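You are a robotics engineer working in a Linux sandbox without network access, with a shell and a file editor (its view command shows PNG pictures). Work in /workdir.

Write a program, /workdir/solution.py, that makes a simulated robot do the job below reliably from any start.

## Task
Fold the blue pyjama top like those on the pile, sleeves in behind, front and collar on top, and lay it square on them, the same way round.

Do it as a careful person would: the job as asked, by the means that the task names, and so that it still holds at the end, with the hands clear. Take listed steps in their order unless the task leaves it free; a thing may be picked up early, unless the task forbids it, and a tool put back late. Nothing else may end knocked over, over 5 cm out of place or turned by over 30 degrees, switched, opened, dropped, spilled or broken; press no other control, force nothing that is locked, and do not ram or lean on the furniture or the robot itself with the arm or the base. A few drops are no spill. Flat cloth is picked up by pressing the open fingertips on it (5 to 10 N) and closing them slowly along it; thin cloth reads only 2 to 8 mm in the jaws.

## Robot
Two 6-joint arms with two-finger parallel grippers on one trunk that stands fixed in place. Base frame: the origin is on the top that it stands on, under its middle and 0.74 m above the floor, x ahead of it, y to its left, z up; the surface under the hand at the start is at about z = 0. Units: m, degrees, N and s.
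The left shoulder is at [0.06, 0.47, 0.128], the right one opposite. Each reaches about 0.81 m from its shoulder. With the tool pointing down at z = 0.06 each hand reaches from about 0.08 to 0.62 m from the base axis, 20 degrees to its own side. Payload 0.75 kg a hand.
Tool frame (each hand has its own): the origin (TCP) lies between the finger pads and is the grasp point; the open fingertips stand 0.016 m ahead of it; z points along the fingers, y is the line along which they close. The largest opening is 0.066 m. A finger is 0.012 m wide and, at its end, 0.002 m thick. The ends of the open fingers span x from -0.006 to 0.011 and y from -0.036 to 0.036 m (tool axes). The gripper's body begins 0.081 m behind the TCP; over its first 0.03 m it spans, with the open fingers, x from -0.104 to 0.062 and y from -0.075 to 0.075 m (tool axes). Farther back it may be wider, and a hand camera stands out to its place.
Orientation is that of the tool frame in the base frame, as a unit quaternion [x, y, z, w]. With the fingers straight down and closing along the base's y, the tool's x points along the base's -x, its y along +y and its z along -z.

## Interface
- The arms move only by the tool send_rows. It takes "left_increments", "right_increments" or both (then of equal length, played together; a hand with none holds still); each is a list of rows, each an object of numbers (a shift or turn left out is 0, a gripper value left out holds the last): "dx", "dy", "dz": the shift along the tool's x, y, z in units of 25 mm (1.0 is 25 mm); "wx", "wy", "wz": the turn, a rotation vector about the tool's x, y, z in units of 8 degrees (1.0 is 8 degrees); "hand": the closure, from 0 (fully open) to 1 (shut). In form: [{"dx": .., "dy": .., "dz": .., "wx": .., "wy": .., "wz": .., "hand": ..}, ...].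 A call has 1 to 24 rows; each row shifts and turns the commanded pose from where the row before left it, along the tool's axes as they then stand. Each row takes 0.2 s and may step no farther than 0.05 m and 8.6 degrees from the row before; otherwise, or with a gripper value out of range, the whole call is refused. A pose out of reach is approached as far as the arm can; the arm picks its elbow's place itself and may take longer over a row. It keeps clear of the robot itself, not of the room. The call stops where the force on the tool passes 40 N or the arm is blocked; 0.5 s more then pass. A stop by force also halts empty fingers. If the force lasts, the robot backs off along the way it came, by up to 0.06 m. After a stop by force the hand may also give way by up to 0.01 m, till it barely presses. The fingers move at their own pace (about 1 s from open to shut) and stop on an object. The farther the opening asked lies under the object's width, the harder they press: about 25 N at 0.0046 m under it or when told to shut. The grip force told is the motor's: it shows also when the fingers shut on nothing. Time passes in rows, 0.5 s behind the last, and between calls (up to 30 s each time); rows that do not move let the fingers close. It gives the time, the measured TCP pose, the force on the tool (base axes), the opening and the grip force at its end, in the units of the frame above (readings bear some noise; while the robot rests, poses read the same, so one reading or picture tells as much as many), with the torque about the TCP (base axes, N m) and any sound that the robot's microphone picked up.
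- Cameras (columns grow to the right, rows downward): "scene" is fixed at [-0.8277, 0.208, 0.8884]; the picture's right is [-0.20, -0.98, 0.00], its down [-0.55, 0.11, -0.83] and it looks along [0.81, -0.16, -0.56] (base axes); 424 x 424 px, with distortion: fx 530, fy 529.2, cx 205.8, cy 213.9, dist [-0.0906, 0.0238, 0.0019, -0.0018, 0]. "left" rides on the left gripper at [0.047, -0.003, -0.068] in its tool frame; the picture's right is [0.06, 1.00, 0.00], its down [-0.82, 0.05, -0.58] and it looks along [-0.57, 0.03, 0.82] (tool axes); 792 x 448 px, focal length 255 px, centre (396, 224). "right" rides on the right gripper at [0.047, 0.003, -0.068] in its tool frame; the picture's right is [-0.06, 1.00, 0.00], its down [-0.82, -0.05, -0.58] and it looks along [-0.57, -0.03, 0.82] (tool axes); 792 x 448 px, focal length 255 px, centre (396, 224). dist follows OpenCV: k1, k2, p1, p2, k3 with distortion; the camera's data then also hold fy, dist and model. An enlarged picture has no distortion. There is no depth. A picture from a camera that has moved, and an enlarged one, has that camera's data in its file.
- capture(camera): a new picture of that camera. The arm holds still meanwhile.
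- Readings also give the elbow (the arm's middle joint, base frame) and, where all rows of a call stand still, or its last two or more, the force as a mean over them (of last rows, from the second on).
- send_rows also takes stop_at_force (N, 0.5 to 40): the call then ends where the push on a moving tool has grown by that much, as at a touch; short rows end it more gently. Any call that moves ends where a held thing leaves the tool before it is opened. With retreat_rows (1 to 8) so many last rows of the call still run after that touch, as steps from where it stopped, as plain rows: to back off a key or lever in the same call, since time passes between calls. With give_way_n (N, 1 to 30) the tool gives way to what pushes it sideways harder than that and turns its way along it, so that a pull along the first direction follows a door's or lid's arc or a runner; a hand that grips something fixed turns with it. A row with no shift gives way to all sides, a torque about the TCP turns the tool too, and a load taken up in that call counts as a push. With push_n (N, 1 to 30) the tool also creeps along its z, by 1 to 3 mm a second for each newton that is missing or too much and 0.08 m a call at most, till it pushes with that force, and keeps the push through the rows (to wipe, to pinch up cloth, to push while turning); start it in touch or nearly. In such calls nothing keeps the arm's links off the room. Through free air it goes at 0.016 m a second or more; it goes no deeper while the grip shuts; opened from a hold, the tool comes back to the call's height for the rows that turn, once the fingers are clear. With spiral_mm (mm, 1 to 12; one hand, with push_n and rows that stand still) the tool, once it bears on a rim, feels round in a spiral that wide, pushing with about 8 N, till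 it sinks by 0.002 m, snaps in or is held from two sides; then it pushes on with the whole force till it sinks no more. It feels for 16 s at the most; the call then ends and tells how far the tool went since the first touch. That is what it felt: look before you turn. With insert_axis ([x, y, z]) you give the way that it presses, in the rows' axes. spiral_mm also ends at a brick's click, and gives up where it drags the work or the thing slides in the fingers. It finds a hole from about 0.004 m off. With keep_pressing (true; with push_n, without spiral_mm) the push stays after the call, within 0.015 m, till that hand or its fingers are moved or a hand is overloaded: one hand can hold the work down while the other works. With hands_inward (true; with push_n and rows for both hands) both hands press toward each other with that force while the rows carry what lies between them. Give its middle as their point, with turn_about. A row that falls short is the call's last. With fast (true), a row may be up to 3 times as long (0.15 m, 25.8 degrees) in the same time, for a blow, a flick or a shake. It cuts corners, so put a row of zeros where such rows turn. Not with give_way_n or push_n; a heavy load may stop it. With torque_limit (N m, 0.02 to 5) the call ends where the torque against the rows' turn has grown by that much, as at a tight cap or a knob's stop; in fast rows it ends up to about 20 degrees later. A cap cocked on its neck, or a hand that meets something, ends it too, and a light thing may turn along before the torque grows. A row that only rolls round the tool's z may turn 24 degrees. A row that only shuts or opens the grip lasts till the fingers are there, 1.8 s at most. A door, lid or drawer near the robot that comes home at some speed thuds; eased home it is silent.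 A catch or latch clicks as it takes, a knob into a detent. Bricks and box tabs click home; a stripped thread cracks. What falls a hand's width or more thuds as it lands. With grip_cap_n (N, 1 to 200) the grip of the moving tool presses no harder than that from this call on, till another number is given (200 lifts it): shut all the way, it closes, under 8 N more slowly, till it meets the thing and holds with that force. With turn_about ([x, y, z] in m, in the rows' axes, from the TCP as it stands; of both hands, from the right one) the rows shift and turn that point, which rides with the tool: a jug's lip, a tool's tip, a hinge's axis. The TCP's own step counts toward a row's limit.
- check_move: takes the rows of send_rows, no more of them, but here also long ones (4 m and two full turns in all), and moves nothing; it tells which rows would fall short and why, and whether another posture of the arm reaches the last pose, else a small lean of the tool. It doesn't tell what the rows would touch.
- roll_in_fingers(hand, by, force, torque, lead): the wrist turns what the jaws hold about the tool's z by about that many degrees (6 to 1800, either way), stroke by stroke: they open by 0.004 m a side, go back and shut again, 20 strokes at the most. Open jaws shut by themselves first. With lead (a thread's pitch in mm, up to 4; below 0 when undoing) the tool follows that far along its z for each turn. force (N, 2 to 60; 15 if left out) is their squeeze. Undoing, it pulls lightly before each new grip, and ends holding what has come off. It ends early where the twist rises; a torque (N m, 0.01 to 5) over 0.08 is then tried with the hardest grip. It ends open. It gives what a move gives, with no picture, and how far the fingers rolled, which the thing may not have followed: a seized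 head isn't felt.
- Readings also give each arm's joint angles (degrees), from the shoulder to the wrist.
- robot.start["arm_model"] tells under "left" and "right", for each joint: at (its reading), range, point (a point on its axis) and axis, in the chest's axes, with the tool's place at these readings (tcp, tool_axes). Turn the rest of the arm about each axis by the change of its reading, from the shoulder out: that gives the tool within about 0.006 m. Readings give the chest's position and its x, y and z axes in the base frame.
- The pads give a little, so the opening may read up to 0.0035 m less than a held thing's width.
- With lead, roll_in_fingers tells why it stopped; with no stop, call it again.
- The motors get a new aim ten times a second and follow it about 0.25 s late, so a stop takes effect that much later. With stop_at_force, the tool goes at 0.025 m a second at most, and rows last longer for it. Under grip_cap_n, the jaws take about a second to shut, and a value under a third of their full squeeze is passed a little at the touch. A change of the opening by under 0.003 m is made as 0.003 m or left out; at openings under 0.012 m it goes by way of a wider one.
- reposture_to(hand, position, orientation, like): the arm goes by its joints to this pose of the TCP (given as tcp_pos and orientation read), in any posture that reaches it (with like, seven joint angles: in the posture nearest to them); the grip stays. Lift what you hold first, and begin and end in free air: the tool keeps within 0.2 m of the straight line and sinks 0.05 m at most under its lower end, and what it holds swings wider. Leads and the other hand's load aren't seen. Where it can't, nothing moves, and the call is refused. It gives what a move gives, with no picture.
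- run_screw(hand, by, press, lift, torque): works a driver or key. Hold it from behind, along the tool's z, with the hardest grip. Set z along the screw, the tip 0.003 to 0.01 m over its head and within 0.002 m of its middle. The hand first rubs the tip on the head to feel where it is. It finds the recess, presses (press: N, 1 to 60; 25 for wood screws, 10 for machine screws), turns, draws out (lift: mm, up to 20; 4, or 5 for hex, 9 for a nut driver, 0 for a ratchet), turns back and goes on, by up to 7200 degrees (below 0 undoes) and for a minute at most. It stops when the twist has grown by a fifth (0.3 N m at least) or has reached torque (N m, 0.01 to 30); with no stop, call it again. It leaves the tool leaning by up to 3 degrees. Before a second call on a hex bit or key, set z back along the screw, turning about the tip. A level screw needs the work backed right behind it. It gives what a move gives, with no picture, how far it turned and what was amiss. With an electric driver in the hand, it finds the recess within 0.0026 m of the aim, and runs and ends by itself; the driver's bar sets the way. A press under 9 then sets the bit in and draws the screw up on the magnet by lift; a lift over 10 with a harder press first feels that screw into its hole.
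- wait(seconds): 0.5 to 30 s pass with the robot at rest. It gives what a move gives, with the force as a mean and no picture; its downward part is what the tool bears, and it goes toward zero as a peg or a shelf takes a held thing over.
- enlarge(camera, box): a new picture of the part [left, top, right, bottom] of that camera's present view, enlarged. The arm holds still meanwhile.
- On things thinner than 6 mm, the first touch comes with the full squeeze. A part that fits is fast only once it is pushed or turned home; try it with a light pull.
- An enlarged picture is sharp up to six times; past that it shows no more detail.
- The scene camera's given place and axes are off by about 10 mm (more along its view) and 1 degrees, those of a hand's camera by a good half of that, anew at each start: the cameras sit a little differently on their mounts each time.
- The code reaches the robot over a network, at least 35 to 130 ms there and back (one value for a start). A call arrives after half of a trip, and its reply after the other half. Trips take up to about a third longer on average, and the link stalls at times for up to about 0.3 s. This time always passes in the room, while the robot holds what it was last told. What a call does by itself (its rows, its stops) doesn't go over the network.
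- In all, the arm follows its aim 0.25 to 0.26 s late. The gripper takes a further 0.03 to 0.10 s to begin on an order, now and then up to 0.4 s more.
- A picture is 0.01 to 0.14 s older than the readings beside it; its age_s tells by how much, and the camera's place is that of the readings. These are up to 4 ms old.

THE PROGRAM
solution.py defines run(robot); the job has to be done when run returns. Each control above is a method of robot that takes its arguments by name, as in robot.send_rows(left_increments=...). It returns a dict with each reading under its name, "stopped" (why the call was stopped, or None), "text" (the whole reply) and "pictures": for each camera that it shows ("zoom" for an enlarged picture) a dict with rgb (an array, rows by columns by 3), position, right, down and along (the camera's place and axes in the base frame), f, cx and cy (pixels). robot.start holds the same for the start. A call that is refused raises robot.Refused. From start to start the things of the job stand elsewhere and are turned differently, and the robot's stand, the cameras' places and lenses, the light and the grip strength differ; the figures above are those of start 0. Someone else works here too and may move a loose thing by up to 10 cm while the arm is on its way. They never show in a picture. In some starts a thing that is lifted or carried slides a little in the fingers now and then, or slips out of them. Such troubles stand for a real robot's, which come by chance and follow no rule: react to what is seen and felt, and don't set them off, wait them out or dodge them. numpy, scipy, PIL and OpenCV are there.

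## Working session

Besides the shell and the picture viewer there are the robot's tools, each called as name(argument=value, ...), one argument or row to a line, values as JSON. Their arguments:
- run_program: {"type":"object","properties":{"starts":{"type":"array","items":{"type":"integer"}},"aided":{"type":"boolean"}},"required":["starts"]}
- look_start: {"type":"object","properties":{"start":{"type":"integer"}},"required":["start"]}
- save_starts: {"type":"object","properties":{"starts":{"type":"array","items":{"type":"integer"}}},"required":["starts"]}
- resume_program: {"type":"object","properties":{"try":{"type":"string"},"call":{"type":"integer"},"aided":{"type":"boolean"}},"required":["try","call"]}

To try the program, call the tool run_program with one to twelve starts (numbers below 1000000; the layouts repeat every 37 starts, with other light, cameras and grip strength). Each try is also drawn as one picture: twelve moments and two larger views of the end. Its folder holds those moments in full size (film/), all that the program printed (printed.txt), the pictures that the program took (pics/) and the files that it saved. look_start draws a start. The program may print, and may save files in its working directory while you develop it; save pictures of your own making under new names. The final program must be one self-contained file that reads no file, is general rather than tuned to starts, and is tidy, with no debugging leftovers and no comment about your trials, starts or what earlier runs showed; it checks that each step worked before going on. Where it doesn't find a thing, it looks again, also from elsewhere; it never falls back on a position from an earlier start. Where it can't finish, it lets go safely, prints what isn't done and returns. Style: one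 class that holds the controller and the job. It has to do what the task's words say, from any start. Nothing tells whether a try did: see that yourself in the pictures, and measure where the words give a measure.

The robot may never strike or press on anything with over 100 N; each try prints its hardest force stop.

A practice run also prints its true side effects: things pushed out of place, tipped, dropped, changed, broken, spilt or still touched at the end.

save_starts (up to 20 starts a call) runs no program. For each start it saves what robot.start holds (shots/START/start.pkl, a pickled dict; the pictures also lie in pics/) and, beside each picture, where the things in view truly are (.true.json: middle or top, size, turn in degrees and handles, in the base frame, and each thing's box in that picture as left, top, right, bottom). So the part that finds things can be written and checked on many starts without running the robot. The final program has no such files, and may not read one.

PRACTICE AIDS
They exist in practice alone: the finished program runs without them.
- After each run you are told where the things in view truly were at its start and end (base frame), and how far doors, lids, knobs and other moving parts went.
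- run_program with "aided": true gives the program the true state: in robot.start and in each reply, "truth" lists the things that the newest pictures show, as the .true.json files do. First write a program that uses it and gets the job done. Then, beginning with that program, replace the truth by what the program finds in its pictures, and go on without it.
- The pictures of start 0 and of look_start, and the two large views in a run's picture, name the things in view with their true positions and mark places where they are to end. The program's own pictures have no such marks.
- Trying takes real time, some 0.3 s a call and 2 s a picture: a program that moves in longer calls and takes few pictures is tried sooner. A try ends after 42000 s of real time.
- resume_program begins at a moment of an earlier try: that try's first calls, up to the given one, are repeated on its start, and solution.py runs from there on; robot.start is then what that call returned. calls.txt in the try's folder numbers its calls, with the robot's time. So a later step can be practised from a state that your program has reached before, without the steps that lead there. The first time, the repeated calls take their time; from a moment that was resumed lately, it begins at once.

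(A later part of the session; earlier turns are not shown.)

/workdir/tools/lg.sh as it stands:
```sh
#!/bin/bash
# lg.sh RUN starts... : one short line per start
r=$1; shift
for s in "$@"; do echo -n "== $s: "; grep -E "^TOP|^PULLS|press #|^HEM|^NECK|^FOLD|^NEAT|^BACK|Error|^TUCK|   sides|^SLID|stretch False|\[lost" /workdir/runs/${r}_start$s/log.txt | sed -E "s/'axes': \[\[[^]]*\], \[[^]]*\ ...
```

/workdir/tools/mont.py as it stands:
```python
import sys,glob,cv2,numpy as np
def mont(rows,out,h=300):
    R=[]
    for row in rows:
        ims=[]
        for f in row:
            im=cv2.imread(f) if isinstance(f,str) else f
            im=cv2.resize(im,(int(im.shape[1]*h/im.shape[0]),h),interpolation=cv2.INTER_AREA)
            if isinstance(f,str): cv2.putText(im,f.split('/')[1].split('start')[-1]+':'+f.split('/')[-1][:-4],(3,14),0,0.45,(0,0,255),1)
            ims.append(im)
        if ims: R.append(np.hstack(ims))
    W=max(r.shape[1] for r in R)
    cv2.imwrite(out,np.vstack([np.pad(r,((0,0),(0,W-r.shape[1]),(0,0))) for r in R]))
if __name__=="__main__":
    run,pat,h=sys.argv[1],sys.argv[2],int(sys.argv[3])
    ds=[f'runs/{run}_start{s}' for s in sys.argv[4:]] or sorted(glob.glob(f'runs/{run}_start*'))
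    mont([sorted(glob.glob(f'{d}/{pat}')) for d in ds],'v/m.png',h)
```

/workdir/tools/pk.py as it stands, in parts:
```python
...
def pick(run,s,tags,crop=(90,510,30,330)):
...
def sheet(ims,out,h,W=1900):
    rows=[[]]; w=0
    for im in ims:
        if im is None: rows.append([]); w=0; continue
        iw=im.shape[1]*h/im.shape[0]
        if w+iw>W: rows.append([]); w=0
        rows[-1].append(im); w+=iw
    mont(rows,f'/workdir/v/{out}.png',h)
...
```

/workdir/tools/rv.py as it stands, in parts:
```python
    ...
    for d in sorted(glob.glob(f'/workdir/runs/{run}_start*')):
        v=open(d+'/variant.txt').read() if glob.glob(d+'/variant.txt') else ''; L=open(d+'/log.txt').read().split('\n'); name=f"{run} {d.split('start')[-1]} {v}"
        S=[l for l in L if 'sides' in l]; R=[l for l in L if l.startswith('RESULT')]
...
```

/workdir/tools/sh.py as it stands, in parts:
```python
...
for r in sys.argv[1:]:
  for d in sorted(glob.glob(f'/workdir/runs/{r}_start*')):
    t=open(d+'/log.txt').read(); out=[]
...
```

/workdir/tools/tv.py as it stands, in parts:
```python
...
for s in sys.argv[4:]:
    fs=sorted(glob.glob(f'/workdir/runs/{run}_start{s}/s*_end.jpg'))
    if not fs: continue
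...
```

```bash
cd /workdir; W=1500 tools/lg.sh 054 779 780 781 783 786 787 788 793 795 799 810 804; python3 tools/pk.py 054 'end#0' 230 a 779 781 786 788 799 804 783 787 793 795
```

```text
== 779: SLID True;#172 66 {4.5, 3.6};PULLS 0.347 6.5 2.4 1.4 2.1 2.9 4.9 7.9 7.1;TOP {[0.392, -0.175], 0.232, 0.061};#206 29 {3.3, 3.0};TOP {[0.35, -0.175], 0.2, 0.096};#225 45 {7.2, 6.0};FOLD True; sides [(32, 109, 104), (36, 111, 98), (-12, 108, 106), (-4, 106, 94)];NEAT True;SLID True;BACK True;

== 780: SLID True;#165 66 {7.1, 6.2};PULLS 0.347 8.0 2.3 3.1 3.5 1.3 6.4 7.7 5.7;TOP None;#206 66 {0.0, 3.5};#210 66 {0.0};TOP None;#235 66 {0.0, 3.9};#239 66 {0.0};TOP None;#264 66 {0.0, 4.1};#268 66 {0.0};TOP None;#293 66 {0.0, 3.9};#297 66 {0.0};TOP None;#322 66 {0.0, 3.9};#326 66 {0.0};TOP None;#351 66 {0.0, 3.7};#355 66 {0.0};TOP None;#380 66 {0.0, 3.7};#384 66 {0.0};TOP None;#409 66 {0.0, 3.7};#413 66 {0.0};TOP None; raise RuntimeError("the blue top does not come to lie flat");RuntimeError: the blue top does not come to lie flat;SLID True;BACK True;

== 781: SLID True;#157 66 {15.2, 15.8};PULLS 0.347 7.3 2.5 1.4 2.3 4.2 7.3 5.2 6.0;TOP {[0.384, -0.172], 0.23, 0.061};#192 29 {5.9, 0.0};#196 31 {2.1};TOP {[0.344, -0.17], 0.192, 0.094};#215 45 {7.2, 4.4};FOLD True; sides [(38, 106, 100), (58, 108, 94), (-10, 114, 110), (74, 100, 85)];NEAT True;SLID True;BACK True;

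== 783: SLID True;#158 66 {8.0, 6.7};PULLS 0.304 8.8 2.4 2.0 1.3 2.8 8.2 12.9;TOP {[0.232, 0.203], 0.238, 0.065};#190 29 {4.9, 5.3};TOP {[0.31, 0.212], 0.172, 0.074};#213 66 {6.5, 6.5};PULLS 0.332 8.8 1.3 2.1 4.1 6.3 6.3 6.8 11.2;TOP None;#258 66 {7.4, 8.7};PULLS 0.287 7.7 3.6 5.9 7.8 19.6;TOP None;#297 66 {4.2, 6.8};PULLS 0.272 9.5 4.9 7.8 18.6;TOP {[0.426, 0.188], 0.254, 0.036};#323 29 {2.5, 4.2};TOP None;#349 66 {6.5, 6.1};PULLS 0.392 6.9 2.7 0.5 0.8 7.8 6.5 6.3 4.8 4.5 8.5 9.4 11.2;TOP None;#402 66 {3.2, 2.3};PULLS 0.420 9.3 1.7 2.1 -0.0 5.7 6.8 8.4 4.4 3.0 6.3 6.7 5.0;TOP None;#455 66 {4.2, 6.5};PULLS 0.420 7.8 3.4 0.5 1.5 3.9 4.1 6.3 6.6 6.5 7.8 10.2 10.9;TOP {[0.206, 0.192], 0.242, 0.047};#497 29 {0.0, 4.7};#501 31 {1.9};TOP {[0.26, 0.193], 0.192, 0.103};#524 45 {6.7, 5.3};FOLD True; sides [(-62, 103, 95), (54, 110, 91), (-46, 106, 90), (0, 95, 93)];TUCK [1. 0.054 0.11 0.091 0.058]; sides [(-62, 103, 94), (58, 103, 92), (-44, 108, 90), (-30, 97, 93)];NEAT True;SLID True;BACK True;

== 786: SLID True;#172 66 {16.1, 14.2};PULLS 0.347 8.2 3.7 1.7 2.7 3.4 7.1 8.4 7.7;TOP {[0.394, -0.17], 0.232, 0.06};#207 43 {4.3, 4.6};TOP None;#230 66 {2.6, 4.6};PULLS 0.362 8.4 3.8 2.8 0.3 6.6 7.1 8.0 10.6 10.7 19.9;TOP {[0.424, -0.137], 0.254, 0.025};#268 29 {4.6, 2.9};TOP {[0.357, -0.125], 0.192, 0.098};#290 45 {7.4, 6.0};FOLD True; sides [(6, 111, 105), (70, 112, 96), (-34, 106, 102), (32, 94, 91)];NEAT True;SLID True;BACK True;

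== 787: SLID True;#196 66 {5.9, 6.1};PULLS 0.347 8.8 2.4 0.6 -0.7 2.5 4.7 8.4 9.5;TOP {[0.242, 0.17], 0.232, 0.062};#230 29 {3.4, 3.8};TOP {[0.3, 0.167], 0.192, 0.086};#253 66 {3.6, 3.8};PULLS 0.332 6.5 0.7 1.7 0.5 6.0 6.6 9.9 13.6;TOP {[0.25, 0.12], 0.246, 0.033};#287 29 {4.0, 5.2};TOP {[0.31, 0.119], 0.194, 0.097};#310 45 {4.5, 6.3};FOLD True; sides [(70, 114, 102), (32, 117, 106), (-90, 95, 76), (-68, 116, 91)];TUCK [ 3. -0.068 0.116 0.091 0.058]; sides [(70, 114, 102), (32, 116, 105), (-90, 95, 76), (72, 97, 89)];NEAT True;SLID True;BACK True;

== 788: #85 66 {6.6, 6.2};PULLS 0.347 8.3 2.8 2.5 2.7 2.6 4.2 6.2 6.7;TOP {[0.412, -0.169], 0.234, 0.062};#119 29 {4.4, 4.2};TOP {[0.366, -0.167], 0.196, 0.095};SLID True;TOP {[0.366, -0.165], 0.196, 0.096};#232 45 {7.0, 7.7};FOLD True; sides [(24, 106, 102), (48, 105, 96), (-34, 115, 112), (-30, 101, 92)];NEAT True;SLID True;BACK True;

== 793: SLID True;#165 66 {4.5, 6.6};PULLS 0.347 6.3 2.1 2.2 2.5 3.5 3.8 7.5 6.3;TOP {[0.26, 0.167], 0.234, 0.06};#199 29 {5.4, 2.1};TOP {[0.304, 0.168], 0.196, 0.098};#219 45 {3.3, 6.9};FOLD True; sides [(-80, 112, 99), (54, 100, 88), (-72, 95, 78), (-4, 96, 94)];NEAT True;SLID True;BACK True;

== 795: SLID True;#188 66 {32.9, 31.6};PULLS 0.347 8.5 5.0 2.8 2.8 1.6 5.5 4.5 8.1;TOP {[0.24, 0.177], 0.23, 0.064};#223 43 {6.2, 3.0};TOP None;#246 66 {16.2, 15.1};PULLS 0.347 7.5 2.9 0.7 3.0 5.7 6.7 8.5 9.6 15.8;TOP {[0.232, 0.126], 0.248, 0.033};#283 29 {5.4, 5.1};TOP {[0.294, 0.124], 0.192, 0.096};#306 45 {4.3, 4.3};FOLD True; sides [(-62, 122, 109), (46, 107, 100), (-76, 101, 82), (62, 95, 91)];NEAT True;SLID True;BACK True;

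== 799: SLID True;#158 66 {6.1, 3.5};PULLS 0.347 7.3 0.6 1.7 1.0 2.0 7.7 5.2 7.3;TOP {[0.404, -0.167], 0.234, 0.062};#192 29 {6.4, 5.8};TOP {[0.358, -0.167], 0.192, 0.098};#212 45 {7.2, 6.4};FOLD True; sides [(46, 107, 100), (68, 109, 88), (-26, 109, 107), (-8, 98, 93)];NEAT True;SLID True;BACK True;

== 810: SLID True;#176 66 {5.0, 3.2};PULLS 0.347 8.4 1.8 2.6 2.0 1.2 6.2 7.1 10.1;TOP {[0.384, -0.156], 0.21, 0.056};#218 66 {4.7, 5.0};PULLS 0.287 7.4 2.6 2.7 4.8 13.7;TOP None;#257 66 {32.8, 32.8};PULLS 0.332 6.3 -0.2 0.8 0.3 6.9 8.0 10.6 14.4;TOP None;#303 66 {5.0, 1.8};PULLS 0.420 7.1 -0.2 0.3 2.2 5.4 6.0 6.0 4.7 6.7 3.3 6.9 4.8;TOP None;#356 66 {6.1, 4.3};PULLS 0.287 9.2 5.5 1.6 4.7 12.2; raise RuntimeError(f"the {hand} hand cannot reach {p[0].round(2)}");RuntimeError: the right hand cannot reach [ 0.12 -0.39 0.09];SLID True;BACK True;

== 804: SLID True;#172 66 {14.7, 16.5};PULLS 0.347 8.6 -0.0 2.3 2.2 -0.1 7.1 6.6 6.0;TOP {[0.392, -0.164], 0.234, 0.063};#207 29 {4.5, 5.1};TOP {[0.348, -0.164], 0.198, 0.095};#226 45 {7.2, 4.5};FOLD True; sides [(24, 105, 102), (42, 113, 100), (-16, 108, 107), (78, 98, 88)];NEAT True;SLID True;BACK True;
```

View /workdir/v/a.png

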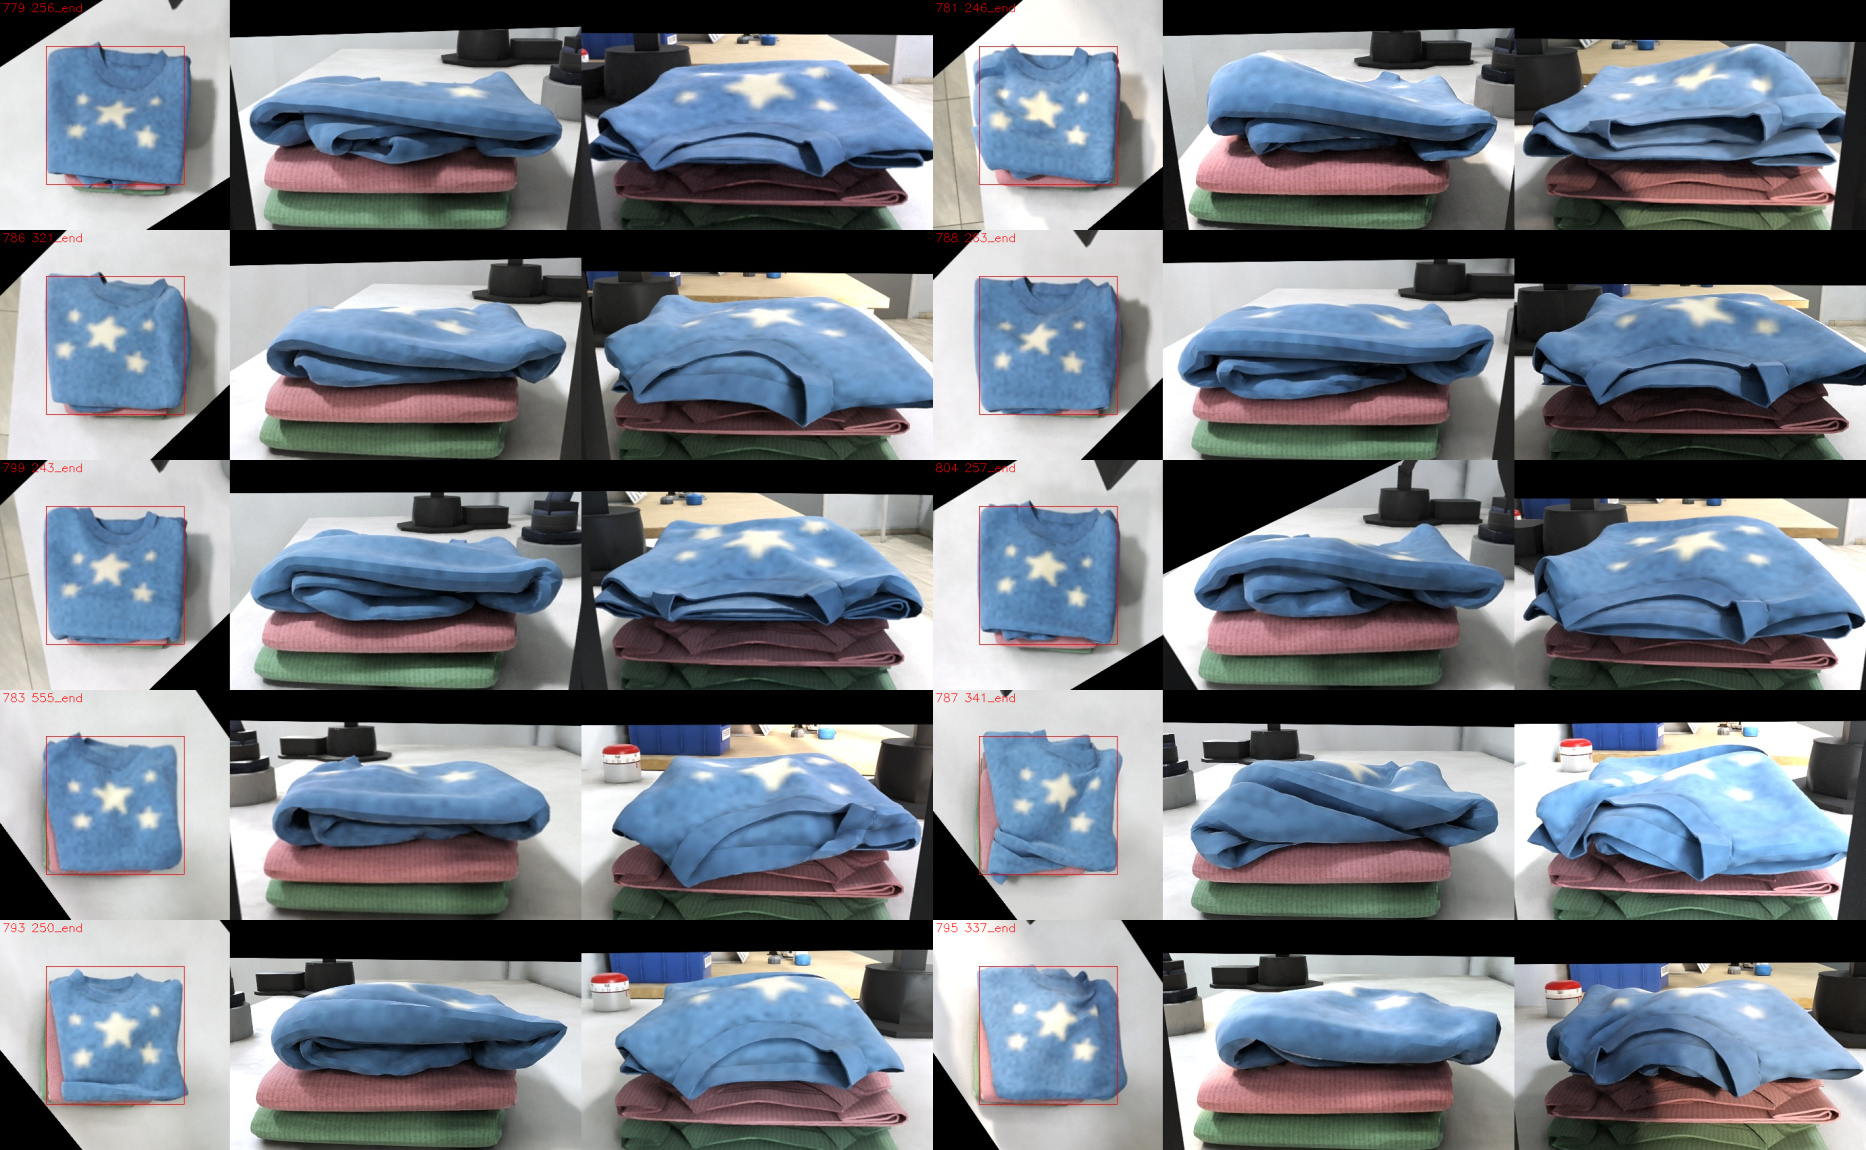

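```bash
cd /workdir && grep -o "wall=[0-9]*" runs/054_start783/log.txt | tail -1; grep -o "wall=[0-9]*" runs/054_start779/log.txt | tail -1; cat > tools/pw.py <<'E'
"""pw.py RUN tags height out starts : like pk.py with the whole map"""
import sys; sys.path.insert(0,'/workdir/tools')
from pk import *
run,tags,h,out=sys.argv[1],sys.argv[2].split(','),int(sys.argv[3]),sys.argv[4]
sheet(sum([pick(run,s,tags,(0,600,20,340))+[None] for s in sys.argv[5:]],[]),out,h)
E
python3 tools/pw.py 054 'heap#1,hung#0,L#0,L#1,L#2,L#8' 220 a 780;  python3 tools/pw.py 054 'hung*,L*,A*' 200 b 783 810; grep -v "carry\|^push\|seen\|truth" runs/054_start780/log.txt | sed -n 8,30p | cut -c1-250
```

```text
wall=8895
wall=2899
      press #165 66 {'left': 7.1, 'right': 6.2}
[pinch True] #165 t=170.6 wall=510 | l [0.088 0.276 0.017] e[-0.  3.  4.] F[-0.5, -1.8, 8.3] g7.1 | r [0.272 0.13  0.021] e[ 2. -2. -3.] F[-1.0, -7.1, 5.9] g6.2
PULLS 0.347 8.0 2.3 3.1 3.5 1.3 6.4 7.7 5.7
[hung] #183 t=188.2 wall=1058 | l [0.317 0.466 0.425] e[-3.  4.  5.] F[4.5, -1.7, 3.9] g3.0 | r [ 0.319 -0.235  0.421] e[-1. -3.  1.] F[2.9, 4.0, 4.5] g0.0
   #184 send_rows []: stopped in row 1 (right hand): the held thing left the tool; the commanded pose is now the measured one
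[L] #194 t=198.2 wall=1170 | l [0.3   0.434 0.337] e[-1. -2. -3.] F[5.2, -1.5, 5.7] g66.0 | r [ 0.307 -0.081  0.356] e[ 3.  2. -1.] F[-2.0, -3.1, -2.0] g66.0
TOP None
[heap] #202 t=203.5 wall=1177 | l [0.3   0.524 0.338] e[-1.  3. -3.] F[6.8, 1.1, 4.9] g66.0 | r [ 0.306 -0.081  0.39 ] e[ 2.  2. -5.] F[0.2, -1.3, -3.6] g66.0
      press #206 66 {'left': 0.0, 'right': 3.5}
      press #210 66 {'left': 0.0}
[pinch False] #210 t=219.0 wall=1461 | l [0.347 0.641 0.016] e[ 2. -1.  2.] F[-0.3, 0.1, 6.6] g0.0 | r [0.319 0.204 0.022] e[3. 3. 4.] F[-3.6, -9.5, 6.6] g3.5
[L] #220 t=228.8 wall=1538 | l [0.302 0.438 0.344] e[1. 1. 2.] F[4.0, -1.6, 3.7] g65.8 | r [ 0.302 -0.081  0.362] e[-1.  1.  4.] F[0.4, -0.3, 1.7] g66.0
TOP None
[heap] #231 t=238.6 wall=1549 | l [0.302 0.522 0.34 ] e[ 1.  1. -1.] F[4.8, 0.6, 5.1] g65.8 | r [ 0.304 -0.084  0.398] e[ 1. -0.  1.] F[-4.6, -4.9, -4.7] g66.0
      press #235 66 {'left': 0.0, 'right': 3.9}
      press #239 66 {'left': 0.0}
[pinch False] #239 t=255.6 wall=1859 | l [0.346 0.637 0.016] e[1. 0. 1.] F[-0.5, 1.2, 5.7] g0.0 | r [0.317 0.2   0.021] e[-9.  3.  1.] F[-6.9, -9.8, 6.2] g3.9
[L] #249 t=265.2 wall=1888 | l [0.302 0.442 0.343] e[1. 5. 1.] F[5.2, -1.4, 5.1] g66.0 | r [ 0.302 -0.086  0.361] e[-1. -2.  3.] F[-4.8, -6.1, -6.5] g66.0
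TOP None
[heap] #260 t=275.3 wall=1900 | l [0.302 0.523 0.342] e[1. 1. 0.] F[4.5, -0.5, 4.2] g66.0 | r [ 0.304 -0.084  0.399] e[ 1. -0.  2.] F[-1.5, -2.0, -1.1] g66.0
      press #264 66 {'left': 0.0, 'right': 4.1}
      press #268 66 {'left': 0.0}
[pinch False] #268 t=290.1 wall=2199 | l [0.348 0.636 0.016] e[ 3. -0.  4.] F[-1.4, 0.4, 6.8] g0.0 | r [0.305 0.209 0.021] e[-10.   2.   0.] F[-2.0, 1.8, 4.0] g4.1
```

View /workdir/v/a.png

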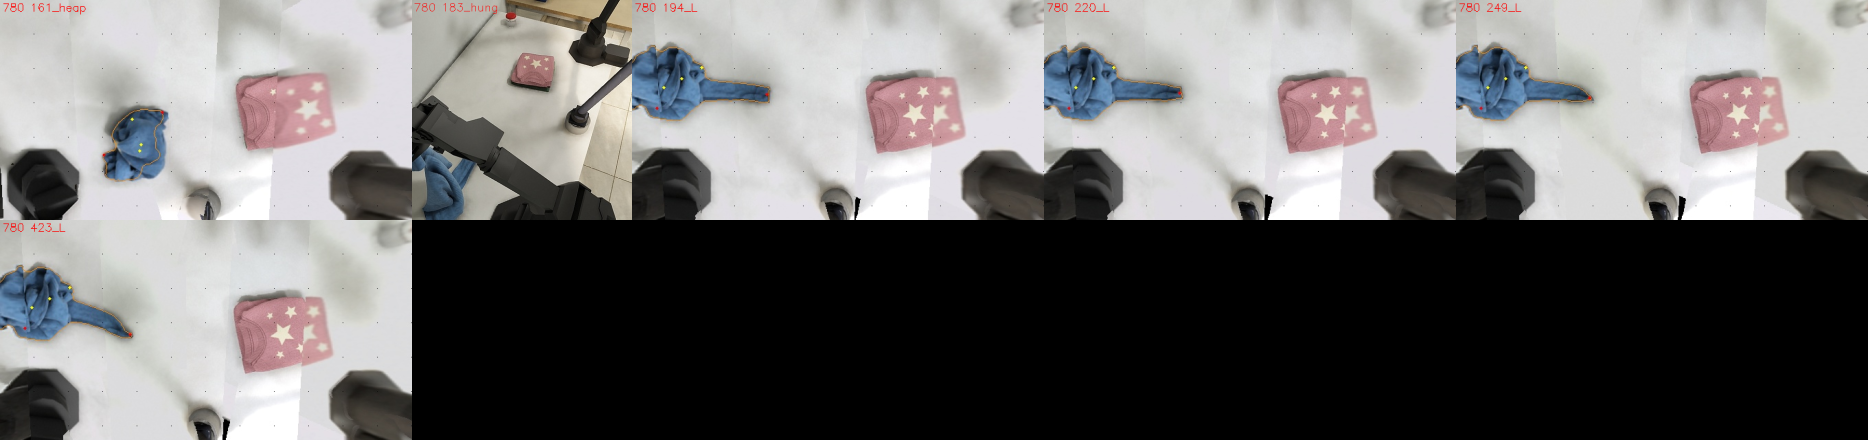

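View /workdir/v/b.png

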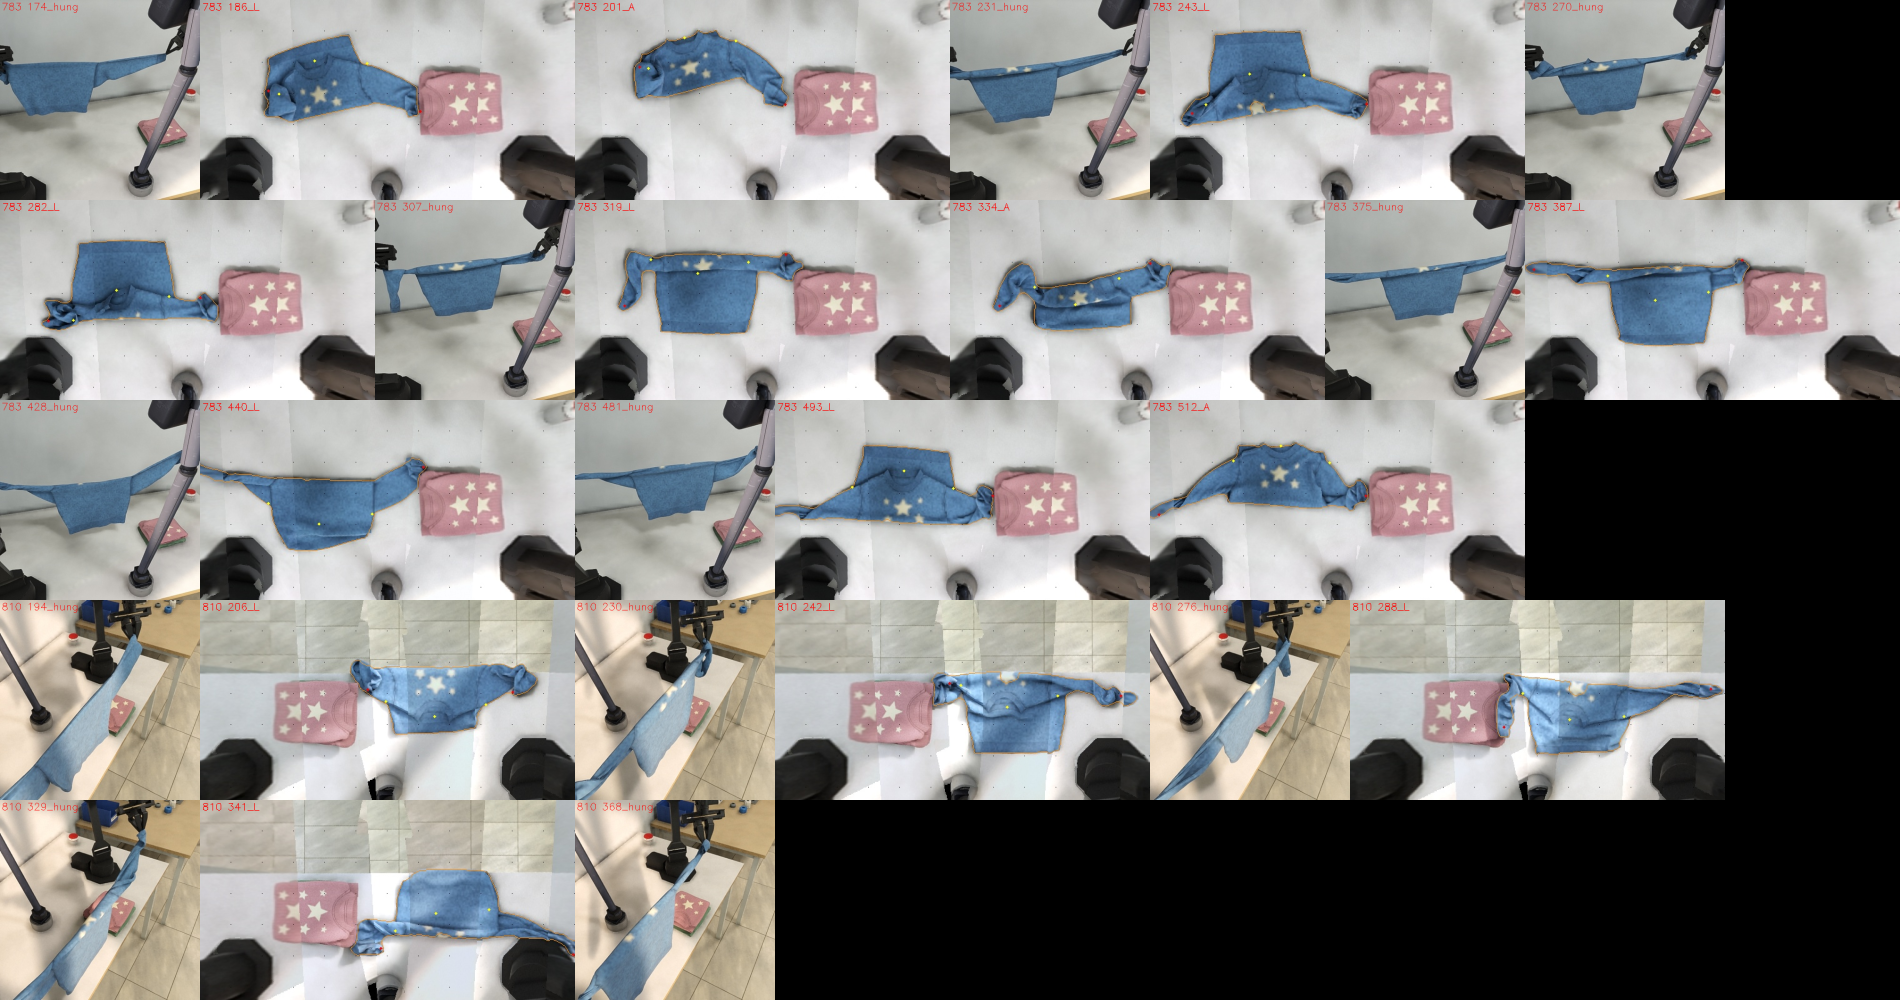

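```bash
cd /workdir && python3 tools/pk.py 054 'A#-1,z0,z1,z2,z3,z4' 285 a 793 787 795 783 779 804; grep -A3 "^\[z0" runs/054_start{793,787,795,783,779,804,799,788}/log.txt | grep "in pile" | cut -c1-220; grep "carry" runs/054_start793/log.txt | cut -c1-220;  grep "carry" runs/054_start779/log.txt | cut -c1-220
```

```text
runs/054_start793/log.txt-      in pile: hands [[-9, 156], [-2, -18]] cuffs/shoulders/neck [[-33, -58], [47, -54], [18, 127], [6, 108], [13, 159]] z [67, 297, 556, 322, 486]
runs/054_start787/log.txt-      in pile: hands [[-9, 155], [-4, -17]] cuffs/shoulders/neck [[-42, 67], [12, -32], [27, 116], [11, 153], [20, 161]] z [57, 296, 538, 340, 510]
runs/054_start795/log.txt-      in pile: hands [[-9, 157], [-4, -12]] cuffs/shoulders/neck [[-43, 49], [58, 71], [23, 101], [-1, 145], [23, 152]] z [55, 328, 541, 338, 504]
runs/054_start783/log.txt-      in pile: hands [[-2, 158], [2, -16]] cuffs/shoulders/neck [[14, 17], [64, 15], [19, 139], [-14, 129], [-26, 164]] z [63, 284, 551, 329, 496]
runs/054_start779/log.txt-      in pile: hands [[11, -4], [1, 164]] cuffs/shoulders/neck [[-87, -28], [53, -10], [27, 126], [-10, 116], [-4, 158]] z [84, 270, 541, 343, 504]
runs/054_start804/log.txt-      in pile: hands [[20, -8], [8, 154]] cuffs/shoulders/neck [[-88, -27], [-15, -29], [26, 130], [-2, 111], [9, 153]] z [80, 273, 546, 340, 503]
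runs/054_start799/log.txt-      in pile: hands [[20, -8], [6, 160]] cuffs/shoulders/neck [[-41, 5], [6, -28], [18, 120], [-15, 105], [4, 146]] z [81, 272, 538, 340, 495]
runs/054_start788/log.txt-      in pile: hands [[22, -5], [6, 160]] cuffs/shoulders/neck [[-56, -2], [1, -54], [14, 127], [-11, 112], [-7, 157]] z [79, 283, 542, 339, 503]
      carry l [0.482 0.075 0.08 ] lean  -5/ -2 cant   5 q [  43.   44.   48.   -0.   80. -134.] r [0.325 0.069 0.08 ] lean  35/ 35 cant   0 q [ 75.  46.  53. -35.  73.  80.]
      carry l [0.493 0.057 0.193] lean -10/ -2 cant  20 q [  41.   37.   43.    7.   79. -135.] r [0.334 0.051 0.207] lean  35/ 35 cant   5 q [ 73.  37.  44. -31.  82.  72.]
      carry l [0.496 0.046 0.27 ] lean  -5/ -2 cant  35 q [  41.   30.   44.    9.   72. -113.] r [ 0.351 -0.02   0.29 ] lean  35/ 35 cant   0 q [ 65.  17.  60. -23.  75.  41.]
      carry l [0.452 0.041 0.35 ] lean   5/ -2 cant  40 q [ 47.  24.  40.   3.  76. -88.] r [ 0.342 -0.077  0.37 ] lean  35/ 35 cant   0 q [57.  6. 60. -6. 79.  9.]
      carry l [0.374 0.029 0.43 ] lean  15/ -2 cant  50 q [ 62.  15.  44. -22.  74. -54.] r [ 0.329 -0.127  0.45 ] lean  35/ 35 cant -10 q [ 49.   6.  43.   7.  95. -26.]
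      carry l [ 0.261 -0.002  0.53 ] lean  35/ -2 cant  70 q [ 84.  12.  42. -51.  70. -38.] r [ 0.267 -0.167  0.55 ] lean  40/ 35 cant -40 q [ 57.  -8.  45.  -2.  89. -51.]
      carry l [ 0.278 -0.041  0.575] lean  44/ -2 cant  90 q [ 80.  14.  42. -54.  50. -48.] r [ 0.283 -0.207  0.595] lean  40/ 35 cant -55 q [ 52. -12.  45.  -4.  83. -63.]
      carry l [ 0.288 -0.041  0.54 ] lean  44/ -2 cant  78 q [ 78.  14.  42. -46.  54. -48.] r [ 0.293 -0.206  0.56 ] lean  40/ 35 cant -40 q [ 43.  -8.  42.   9.  92. -59.]
      carry l [ 0.343 -0.04   0.45 ] lean  30/ -2 cant  65 q [ 74.  21.  42. -45.  65. -34.] r [ 0.348 -0.203  0.47 ] lean  35/ 35 cant -20 q [ 32.  -1.  49.  21.  97. -57.]
      carry l [ 0.284 -0.059  0.357] lean  25/ -2 cant  45 q [ 79.  24.  44. -36.  76. -22.] r [ 0.284 -0.219  0.383] lean  35/ 35 cant -10 q [ 33. -18.  85.  25.  86. -57.]
      carry l [ 0.227 -0.075  0.305] lean  25/ -2 cant  25 q [ 80.  26.  43. -19.  81. -16.] r [ 0.222 -0.233  0.335] lean  35/ 35 cant  -5 q [ 38. -30. 103.  25.  82. -54.]
      carry l [ 0.141 -0.097  0.242] lean  20/ -2 cant  15 q [ 87.  32.  43. -14.  85.  -5.] r [ 0.126 -0.253  0.272] lean  35/ 35 cant  -0 q [ 54. -46. 124.  21.  74. -38.]
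      carry l [ 0.173 -0.098  0.23 ] lean  20/ -2 cant  15 q [ 83.  32.  45. -12.  82.  -8.] r [ 0.162 -0.255  0.26 ] lean  35/ 35 cant  -0 q [ 42. -42. 124.  27.  75. -52.]
      carry l [ 0.246 -0.103  0.207] lean  20/ -2 cant  20 q [ 77.  35.  45. -15.  76. -14.] r [ 0.245 -0.261  0.23 ] lean  35/ 35 cant  -0 q [ 25. -28. 122.  33.  74. -73.]
      carry l [ 0.309 -0.112  0.154] lean  20/ -2 cant  20 q [ 71.  42.  43. -13.  70. -19.] r [ 0.317 -0.269  0.166] lean  35/ 35 cant  -0 q [ 17. -13. 122.  37.  66. -89.]
      carry l [ 0.339 -0.119  0.109] lean  20/ -2 cant  20 q [ 68.  47.  42. -12.  65. -21.] r [ 0.349 -0.276  0.111] lean  35/ 35 cant  -0 q [ 14.  -3. 123.  41.  59. -99.]
      carry l [ 0.347 -0.122  0.092] lean  20/ -2 cant  20 q [ 67.  49.  41. -12.  64. -21.] r [ 0.356 -0.279  0.092] lean  35/ 35 cant  -0 q [  14.   -0.  124.   42.   57. -102.]
      carry l [ 0.335 -0.075  0.08 ] lean -20/-17 cant   5 q [  69.   48.   43.  -17.   77. -110.] r [ 0.181 -0.071  0.08 ] lean  35/ 35 cant  -0 q [ 90.  16. 104. -39.  67. 109.]
      carry l [ 0.32  -0.056  0.203] lean -20/-17 cant  15 q [  68.   33.   49.  -13.   77. -110.] r [ 0.163 -0.052  0.197] lean  35/ 35 cant  -0 q [ 92.  13.  85. -35.  86.  97.]
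      carry l [0.276 0.019 0.284] lean -20/-17 cant  10 q [ 73.  26.  43. -21. 101. -90.] r [ 0.128 -0.04   0.276] lean  35/ 35 cant   0 q [ 96.   6.  79. -34.  85.  75.]
      carry l [0.256 0.076 0.364] lean -15/-17 cant  20 q [ 74.  16.  44. -24. 109. -69.] r [ 0.142 -0.036  0.356] lean  35/ 35 cant  -0 q [ 90.   1.  69. -24.  84.  43.]
      carry l [0.245 0.127 0.444] lean -10/-17 cant  40 q [ 82.   9.  43. -44. 112. -45.] r [ 0.196 -0.027  0.436] lean  40/ 35 cant  -0 q [73.  5. 50. -1. 85.  1.]
      carry l [0.248 0.167 0.544] lean   3/-17 cant  65 q [ 90.   4.  43. -70. 105. -46.] r [0.25  0.003 0.536] lean  70/ 35 cant  -5 q [ 56.   8.  42.  34.  67. -32.]
      carry l [0.232 0.207 0.589] lean -10/-17 cant  80 q [ 95.   4.  44. -94. 109. -43.] r [0.234 0.043 0.581] lean  85/ 35 cant  -5 q [ 60.  12.  39.  39.  52. -35.]
      carry l [0.222 0.206 0.554] lean -10/-17 cant  70 q [ 96.   4.  44. -86. 115. -42.] r [0.224 0.043 0.546] lean  75/ 35 cant -10 q [ 63.  11.  40.  28.  58. -33.]
      carry l [0.167 0.205 0.464] lean   2/-17 cant  56 q [104. -10.  70. -63. 116. -26.] r [0.169 0.043 0.456] lean  55/ 35 cant  -5 q [ 74.   8.  50.  12.  68. -19.]
      carry l [0.232 0.22  0.377] lean -15/-17 cant  35 q [ 79.  -5.  74. -41. 116. -22.] r [0.229 0.06  0.363] lean  40/ 35 cant  -5 q [ 68.  19.  45.  11.  77. -23.]
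      carry l [0.294 0.232 0.329] lean -15/-17 cant  15 q [ 58.  -0.  72. -22. 112. -37.] r [0.286 0.074 0.311] lean  40/ 35 cant  -5 q [ 63.  24.  48.  15.  71. -30.]
      carry l [0.391 0.25  0.266] lean -15/-17 cant   5 q [ 41.  12.  67. -15. 107. -51.] r [0.373 0.095 0.248] lean  45/ 35 cant  -5 q [ 54.  35.  45.  25.  62. -43.]
      carry l [0.355 0.253 0.254] lean -15/-17 cant  -0 q [ 43.   8.  74. -11. 108. -49.] r [0.341 0.097 0.236] lean  40/ 35 cant  -5 q [ 58.  33.  48.  19.  63. -37.]
      carry l [0.272 0.26  0.225] lean -15/-17 cant  -0 q [ 51.  -4.  95.  -9. 101. -39.] r [0.268 0.104 0.211] lean  35/ 35 cant   0 q [ 65.  30.  56.  16.  63. -29.]
      carry l [0.201 0.27  0.163] lean -15/-17 cant  -0 q [ 61. -12. 115.  -7.  90. -28.] r [0.205 0.114 0.157] lean  35/ 35 cant   0 q [ 73.  27.  71.  14.  49. -24.]
      carry l [0.169 0.277 0.111] lean -15/-17 cant  -0 q [ 66. -12. 126.  -6.  80. -21.] r [0.174 0.123 0.11 ] lean  35/ 35 cant   0 q [ 76.  29.  77.  13.  41. -22.]
      carry l [0.162 0.28  0.092] lean -15/-17 cant  -0 q [ 67. -11. 129.  -6.  76. -20.] r [0.167 0.125 0.092] lean  35/ 35 cant   0 q [ 77.  30.  78.  13.  38. -21.]
```

View /workdir/v/a.png

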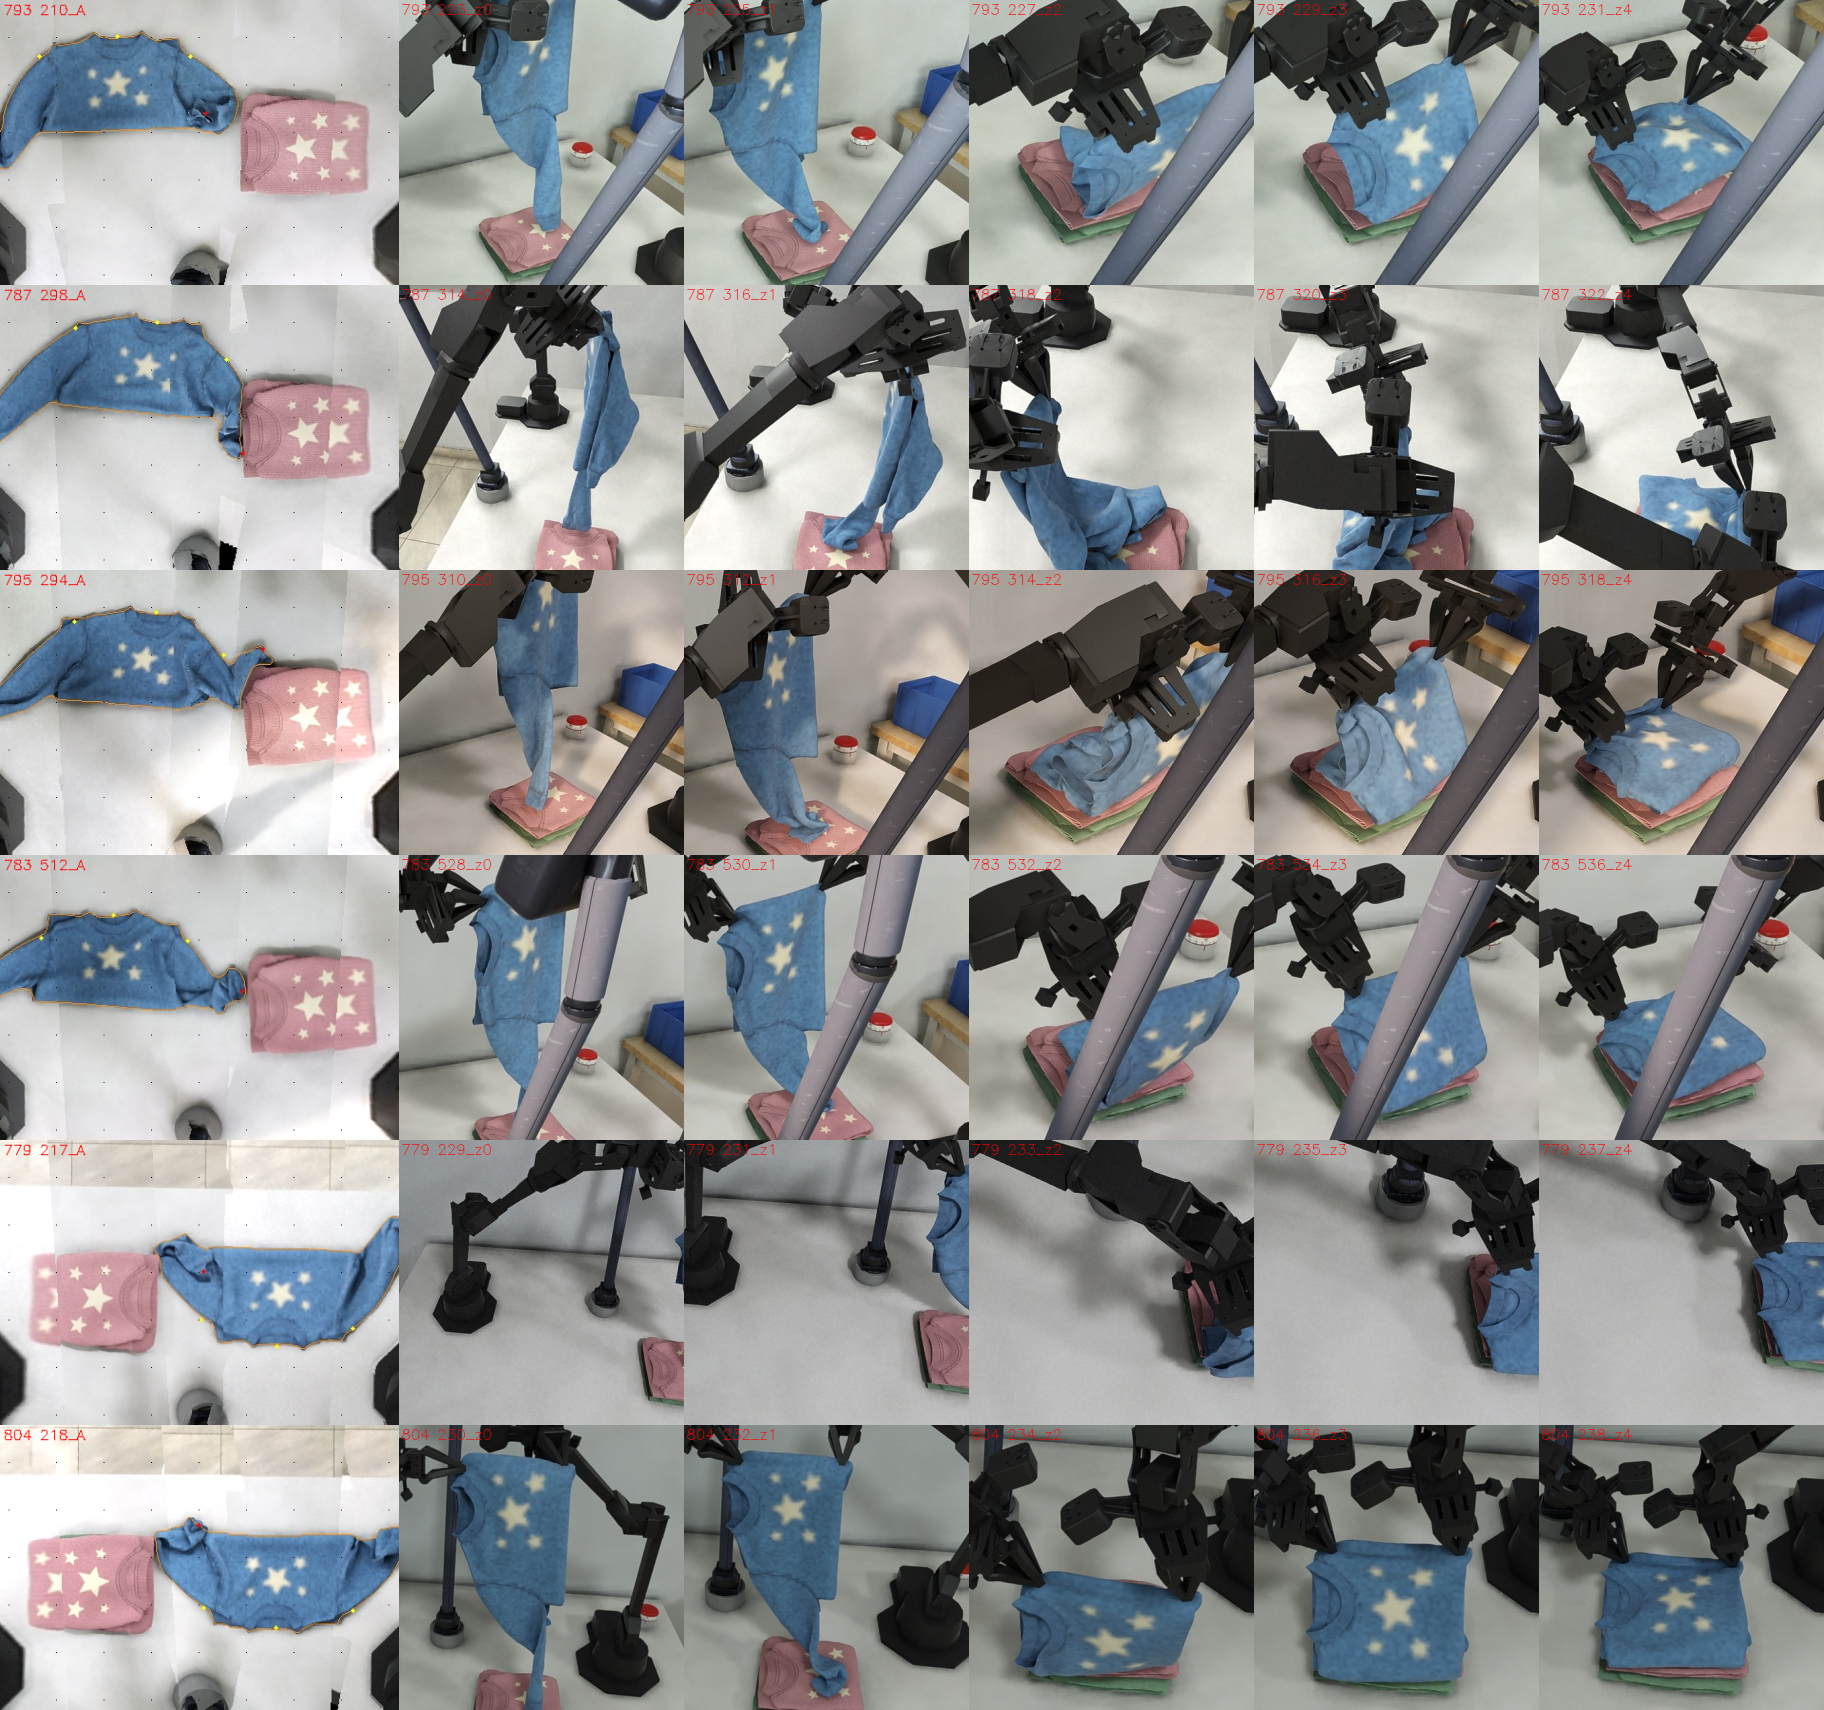

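```bash
cd /workdir && cat > tools/bs.py <<'E'
"""bs.py A|B out RUNS : top views of all packets of one side"""
import sys,glob,cv2,os; sys.path.insert(0,'/workdir/tools')
from pk import sheet
B={0,3,6,10,12,16,18,19,23,24,34,35}; ims=[]
for r in sys.argv[3:]:
    for d in sorted(glob.glob(f'/workdir/runs/{r}_start*')):
        n=int(d.split('start')[1]); fs=sorted(glob.glob(d+'/s*_end.jpg'))
        if fs and (n%37 in B)==(sys.argv[1]=='B'):
            im=cv2.imread(fs[0])[:,:340].copy(); v=open(d+'/variant.txt').read() if os.path.exists(d+'/variant.txt') else ''
            cv2.putText(im,f"{r} {n} {v[:14]}",(3,22),0,0.8,(0,0,255),2); ims.append(im)
sheet(ims,sys.argv[2],int(os.environ.get('H',205)))
E
python3 tools/bs.py B a 024 025 027 028 042 043 045 051 052 054; cat src/e20.py | head -12; grep -E "^spot" runs/054_start*/log.txt | cut -c14-200
```

```text
def tilted(t):
    return dict(PLEATS=[[(a, o, z, tilt * t / 0.012, k) for a, o, z, tilt, k in st] for st in PLEATS])
VARS = [tilted(0.0), tilted(0.012), tilted(0.026)]
STARTS = [226, 223, 227, 231, 255, 263, 232, 225, 238, 269, 240, 246]
PLAN = {n: {**VARS[k % 3], **(dict(NECK_OPENINGS=(0.036, 0.038, 0.04)) if k % 2 == 0 else {})} for k, n in enumerate(STARTS)}
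def experiment(f):
    V = PLAN.get(f.number(), {}); globals().update(V); print(V); f.tag = "heap"
    n = []; tuck = DevFolder.tuck
    DevFolder.tuck = lambda s, *a: (n.append(1), tuck(s, *a))
    print("NEAT", f.fold())
    if n: f.finish()
t779/log.txt:spot [   0.242    0.2   -179.315] [   0.23     0.202 -179.   ]
t781/log.txt:spot [  0.262   0.203 174.704] [  0.265   0.198 174.   ]
t783/log.txt:spot [ 0.273 -0.216  5.597] [ 0.274 -0.216  5.   ]
t786/log.txt:spot [   0.266    0.211 -173.429] [   0.266    0.202 -175.   ]
t787/log.txt:spot [ 0.279 -0.204  3.557] [ 0.284 -0.2    4.   ]
t788/log.txt:spot [   0.272    0.214 -176.63 ] [   0.269    0.213 -177.   ]
t793/log.txt:spot [ 0.279 -0.2    1.972] [ 0.28  -0.197  2.   ]
t795/log.txt:spot [ 0.279 -0.207  7.295] [ 0.282 -0.207  7.   ]
t799/log.txt:spot [  0.254   0.197 171.507] [  0.248   0.194 170.   ]
t804/log.txt:spot [   0.246    0.207 -176.939] [   0.241    0.202 -177.   ]
```

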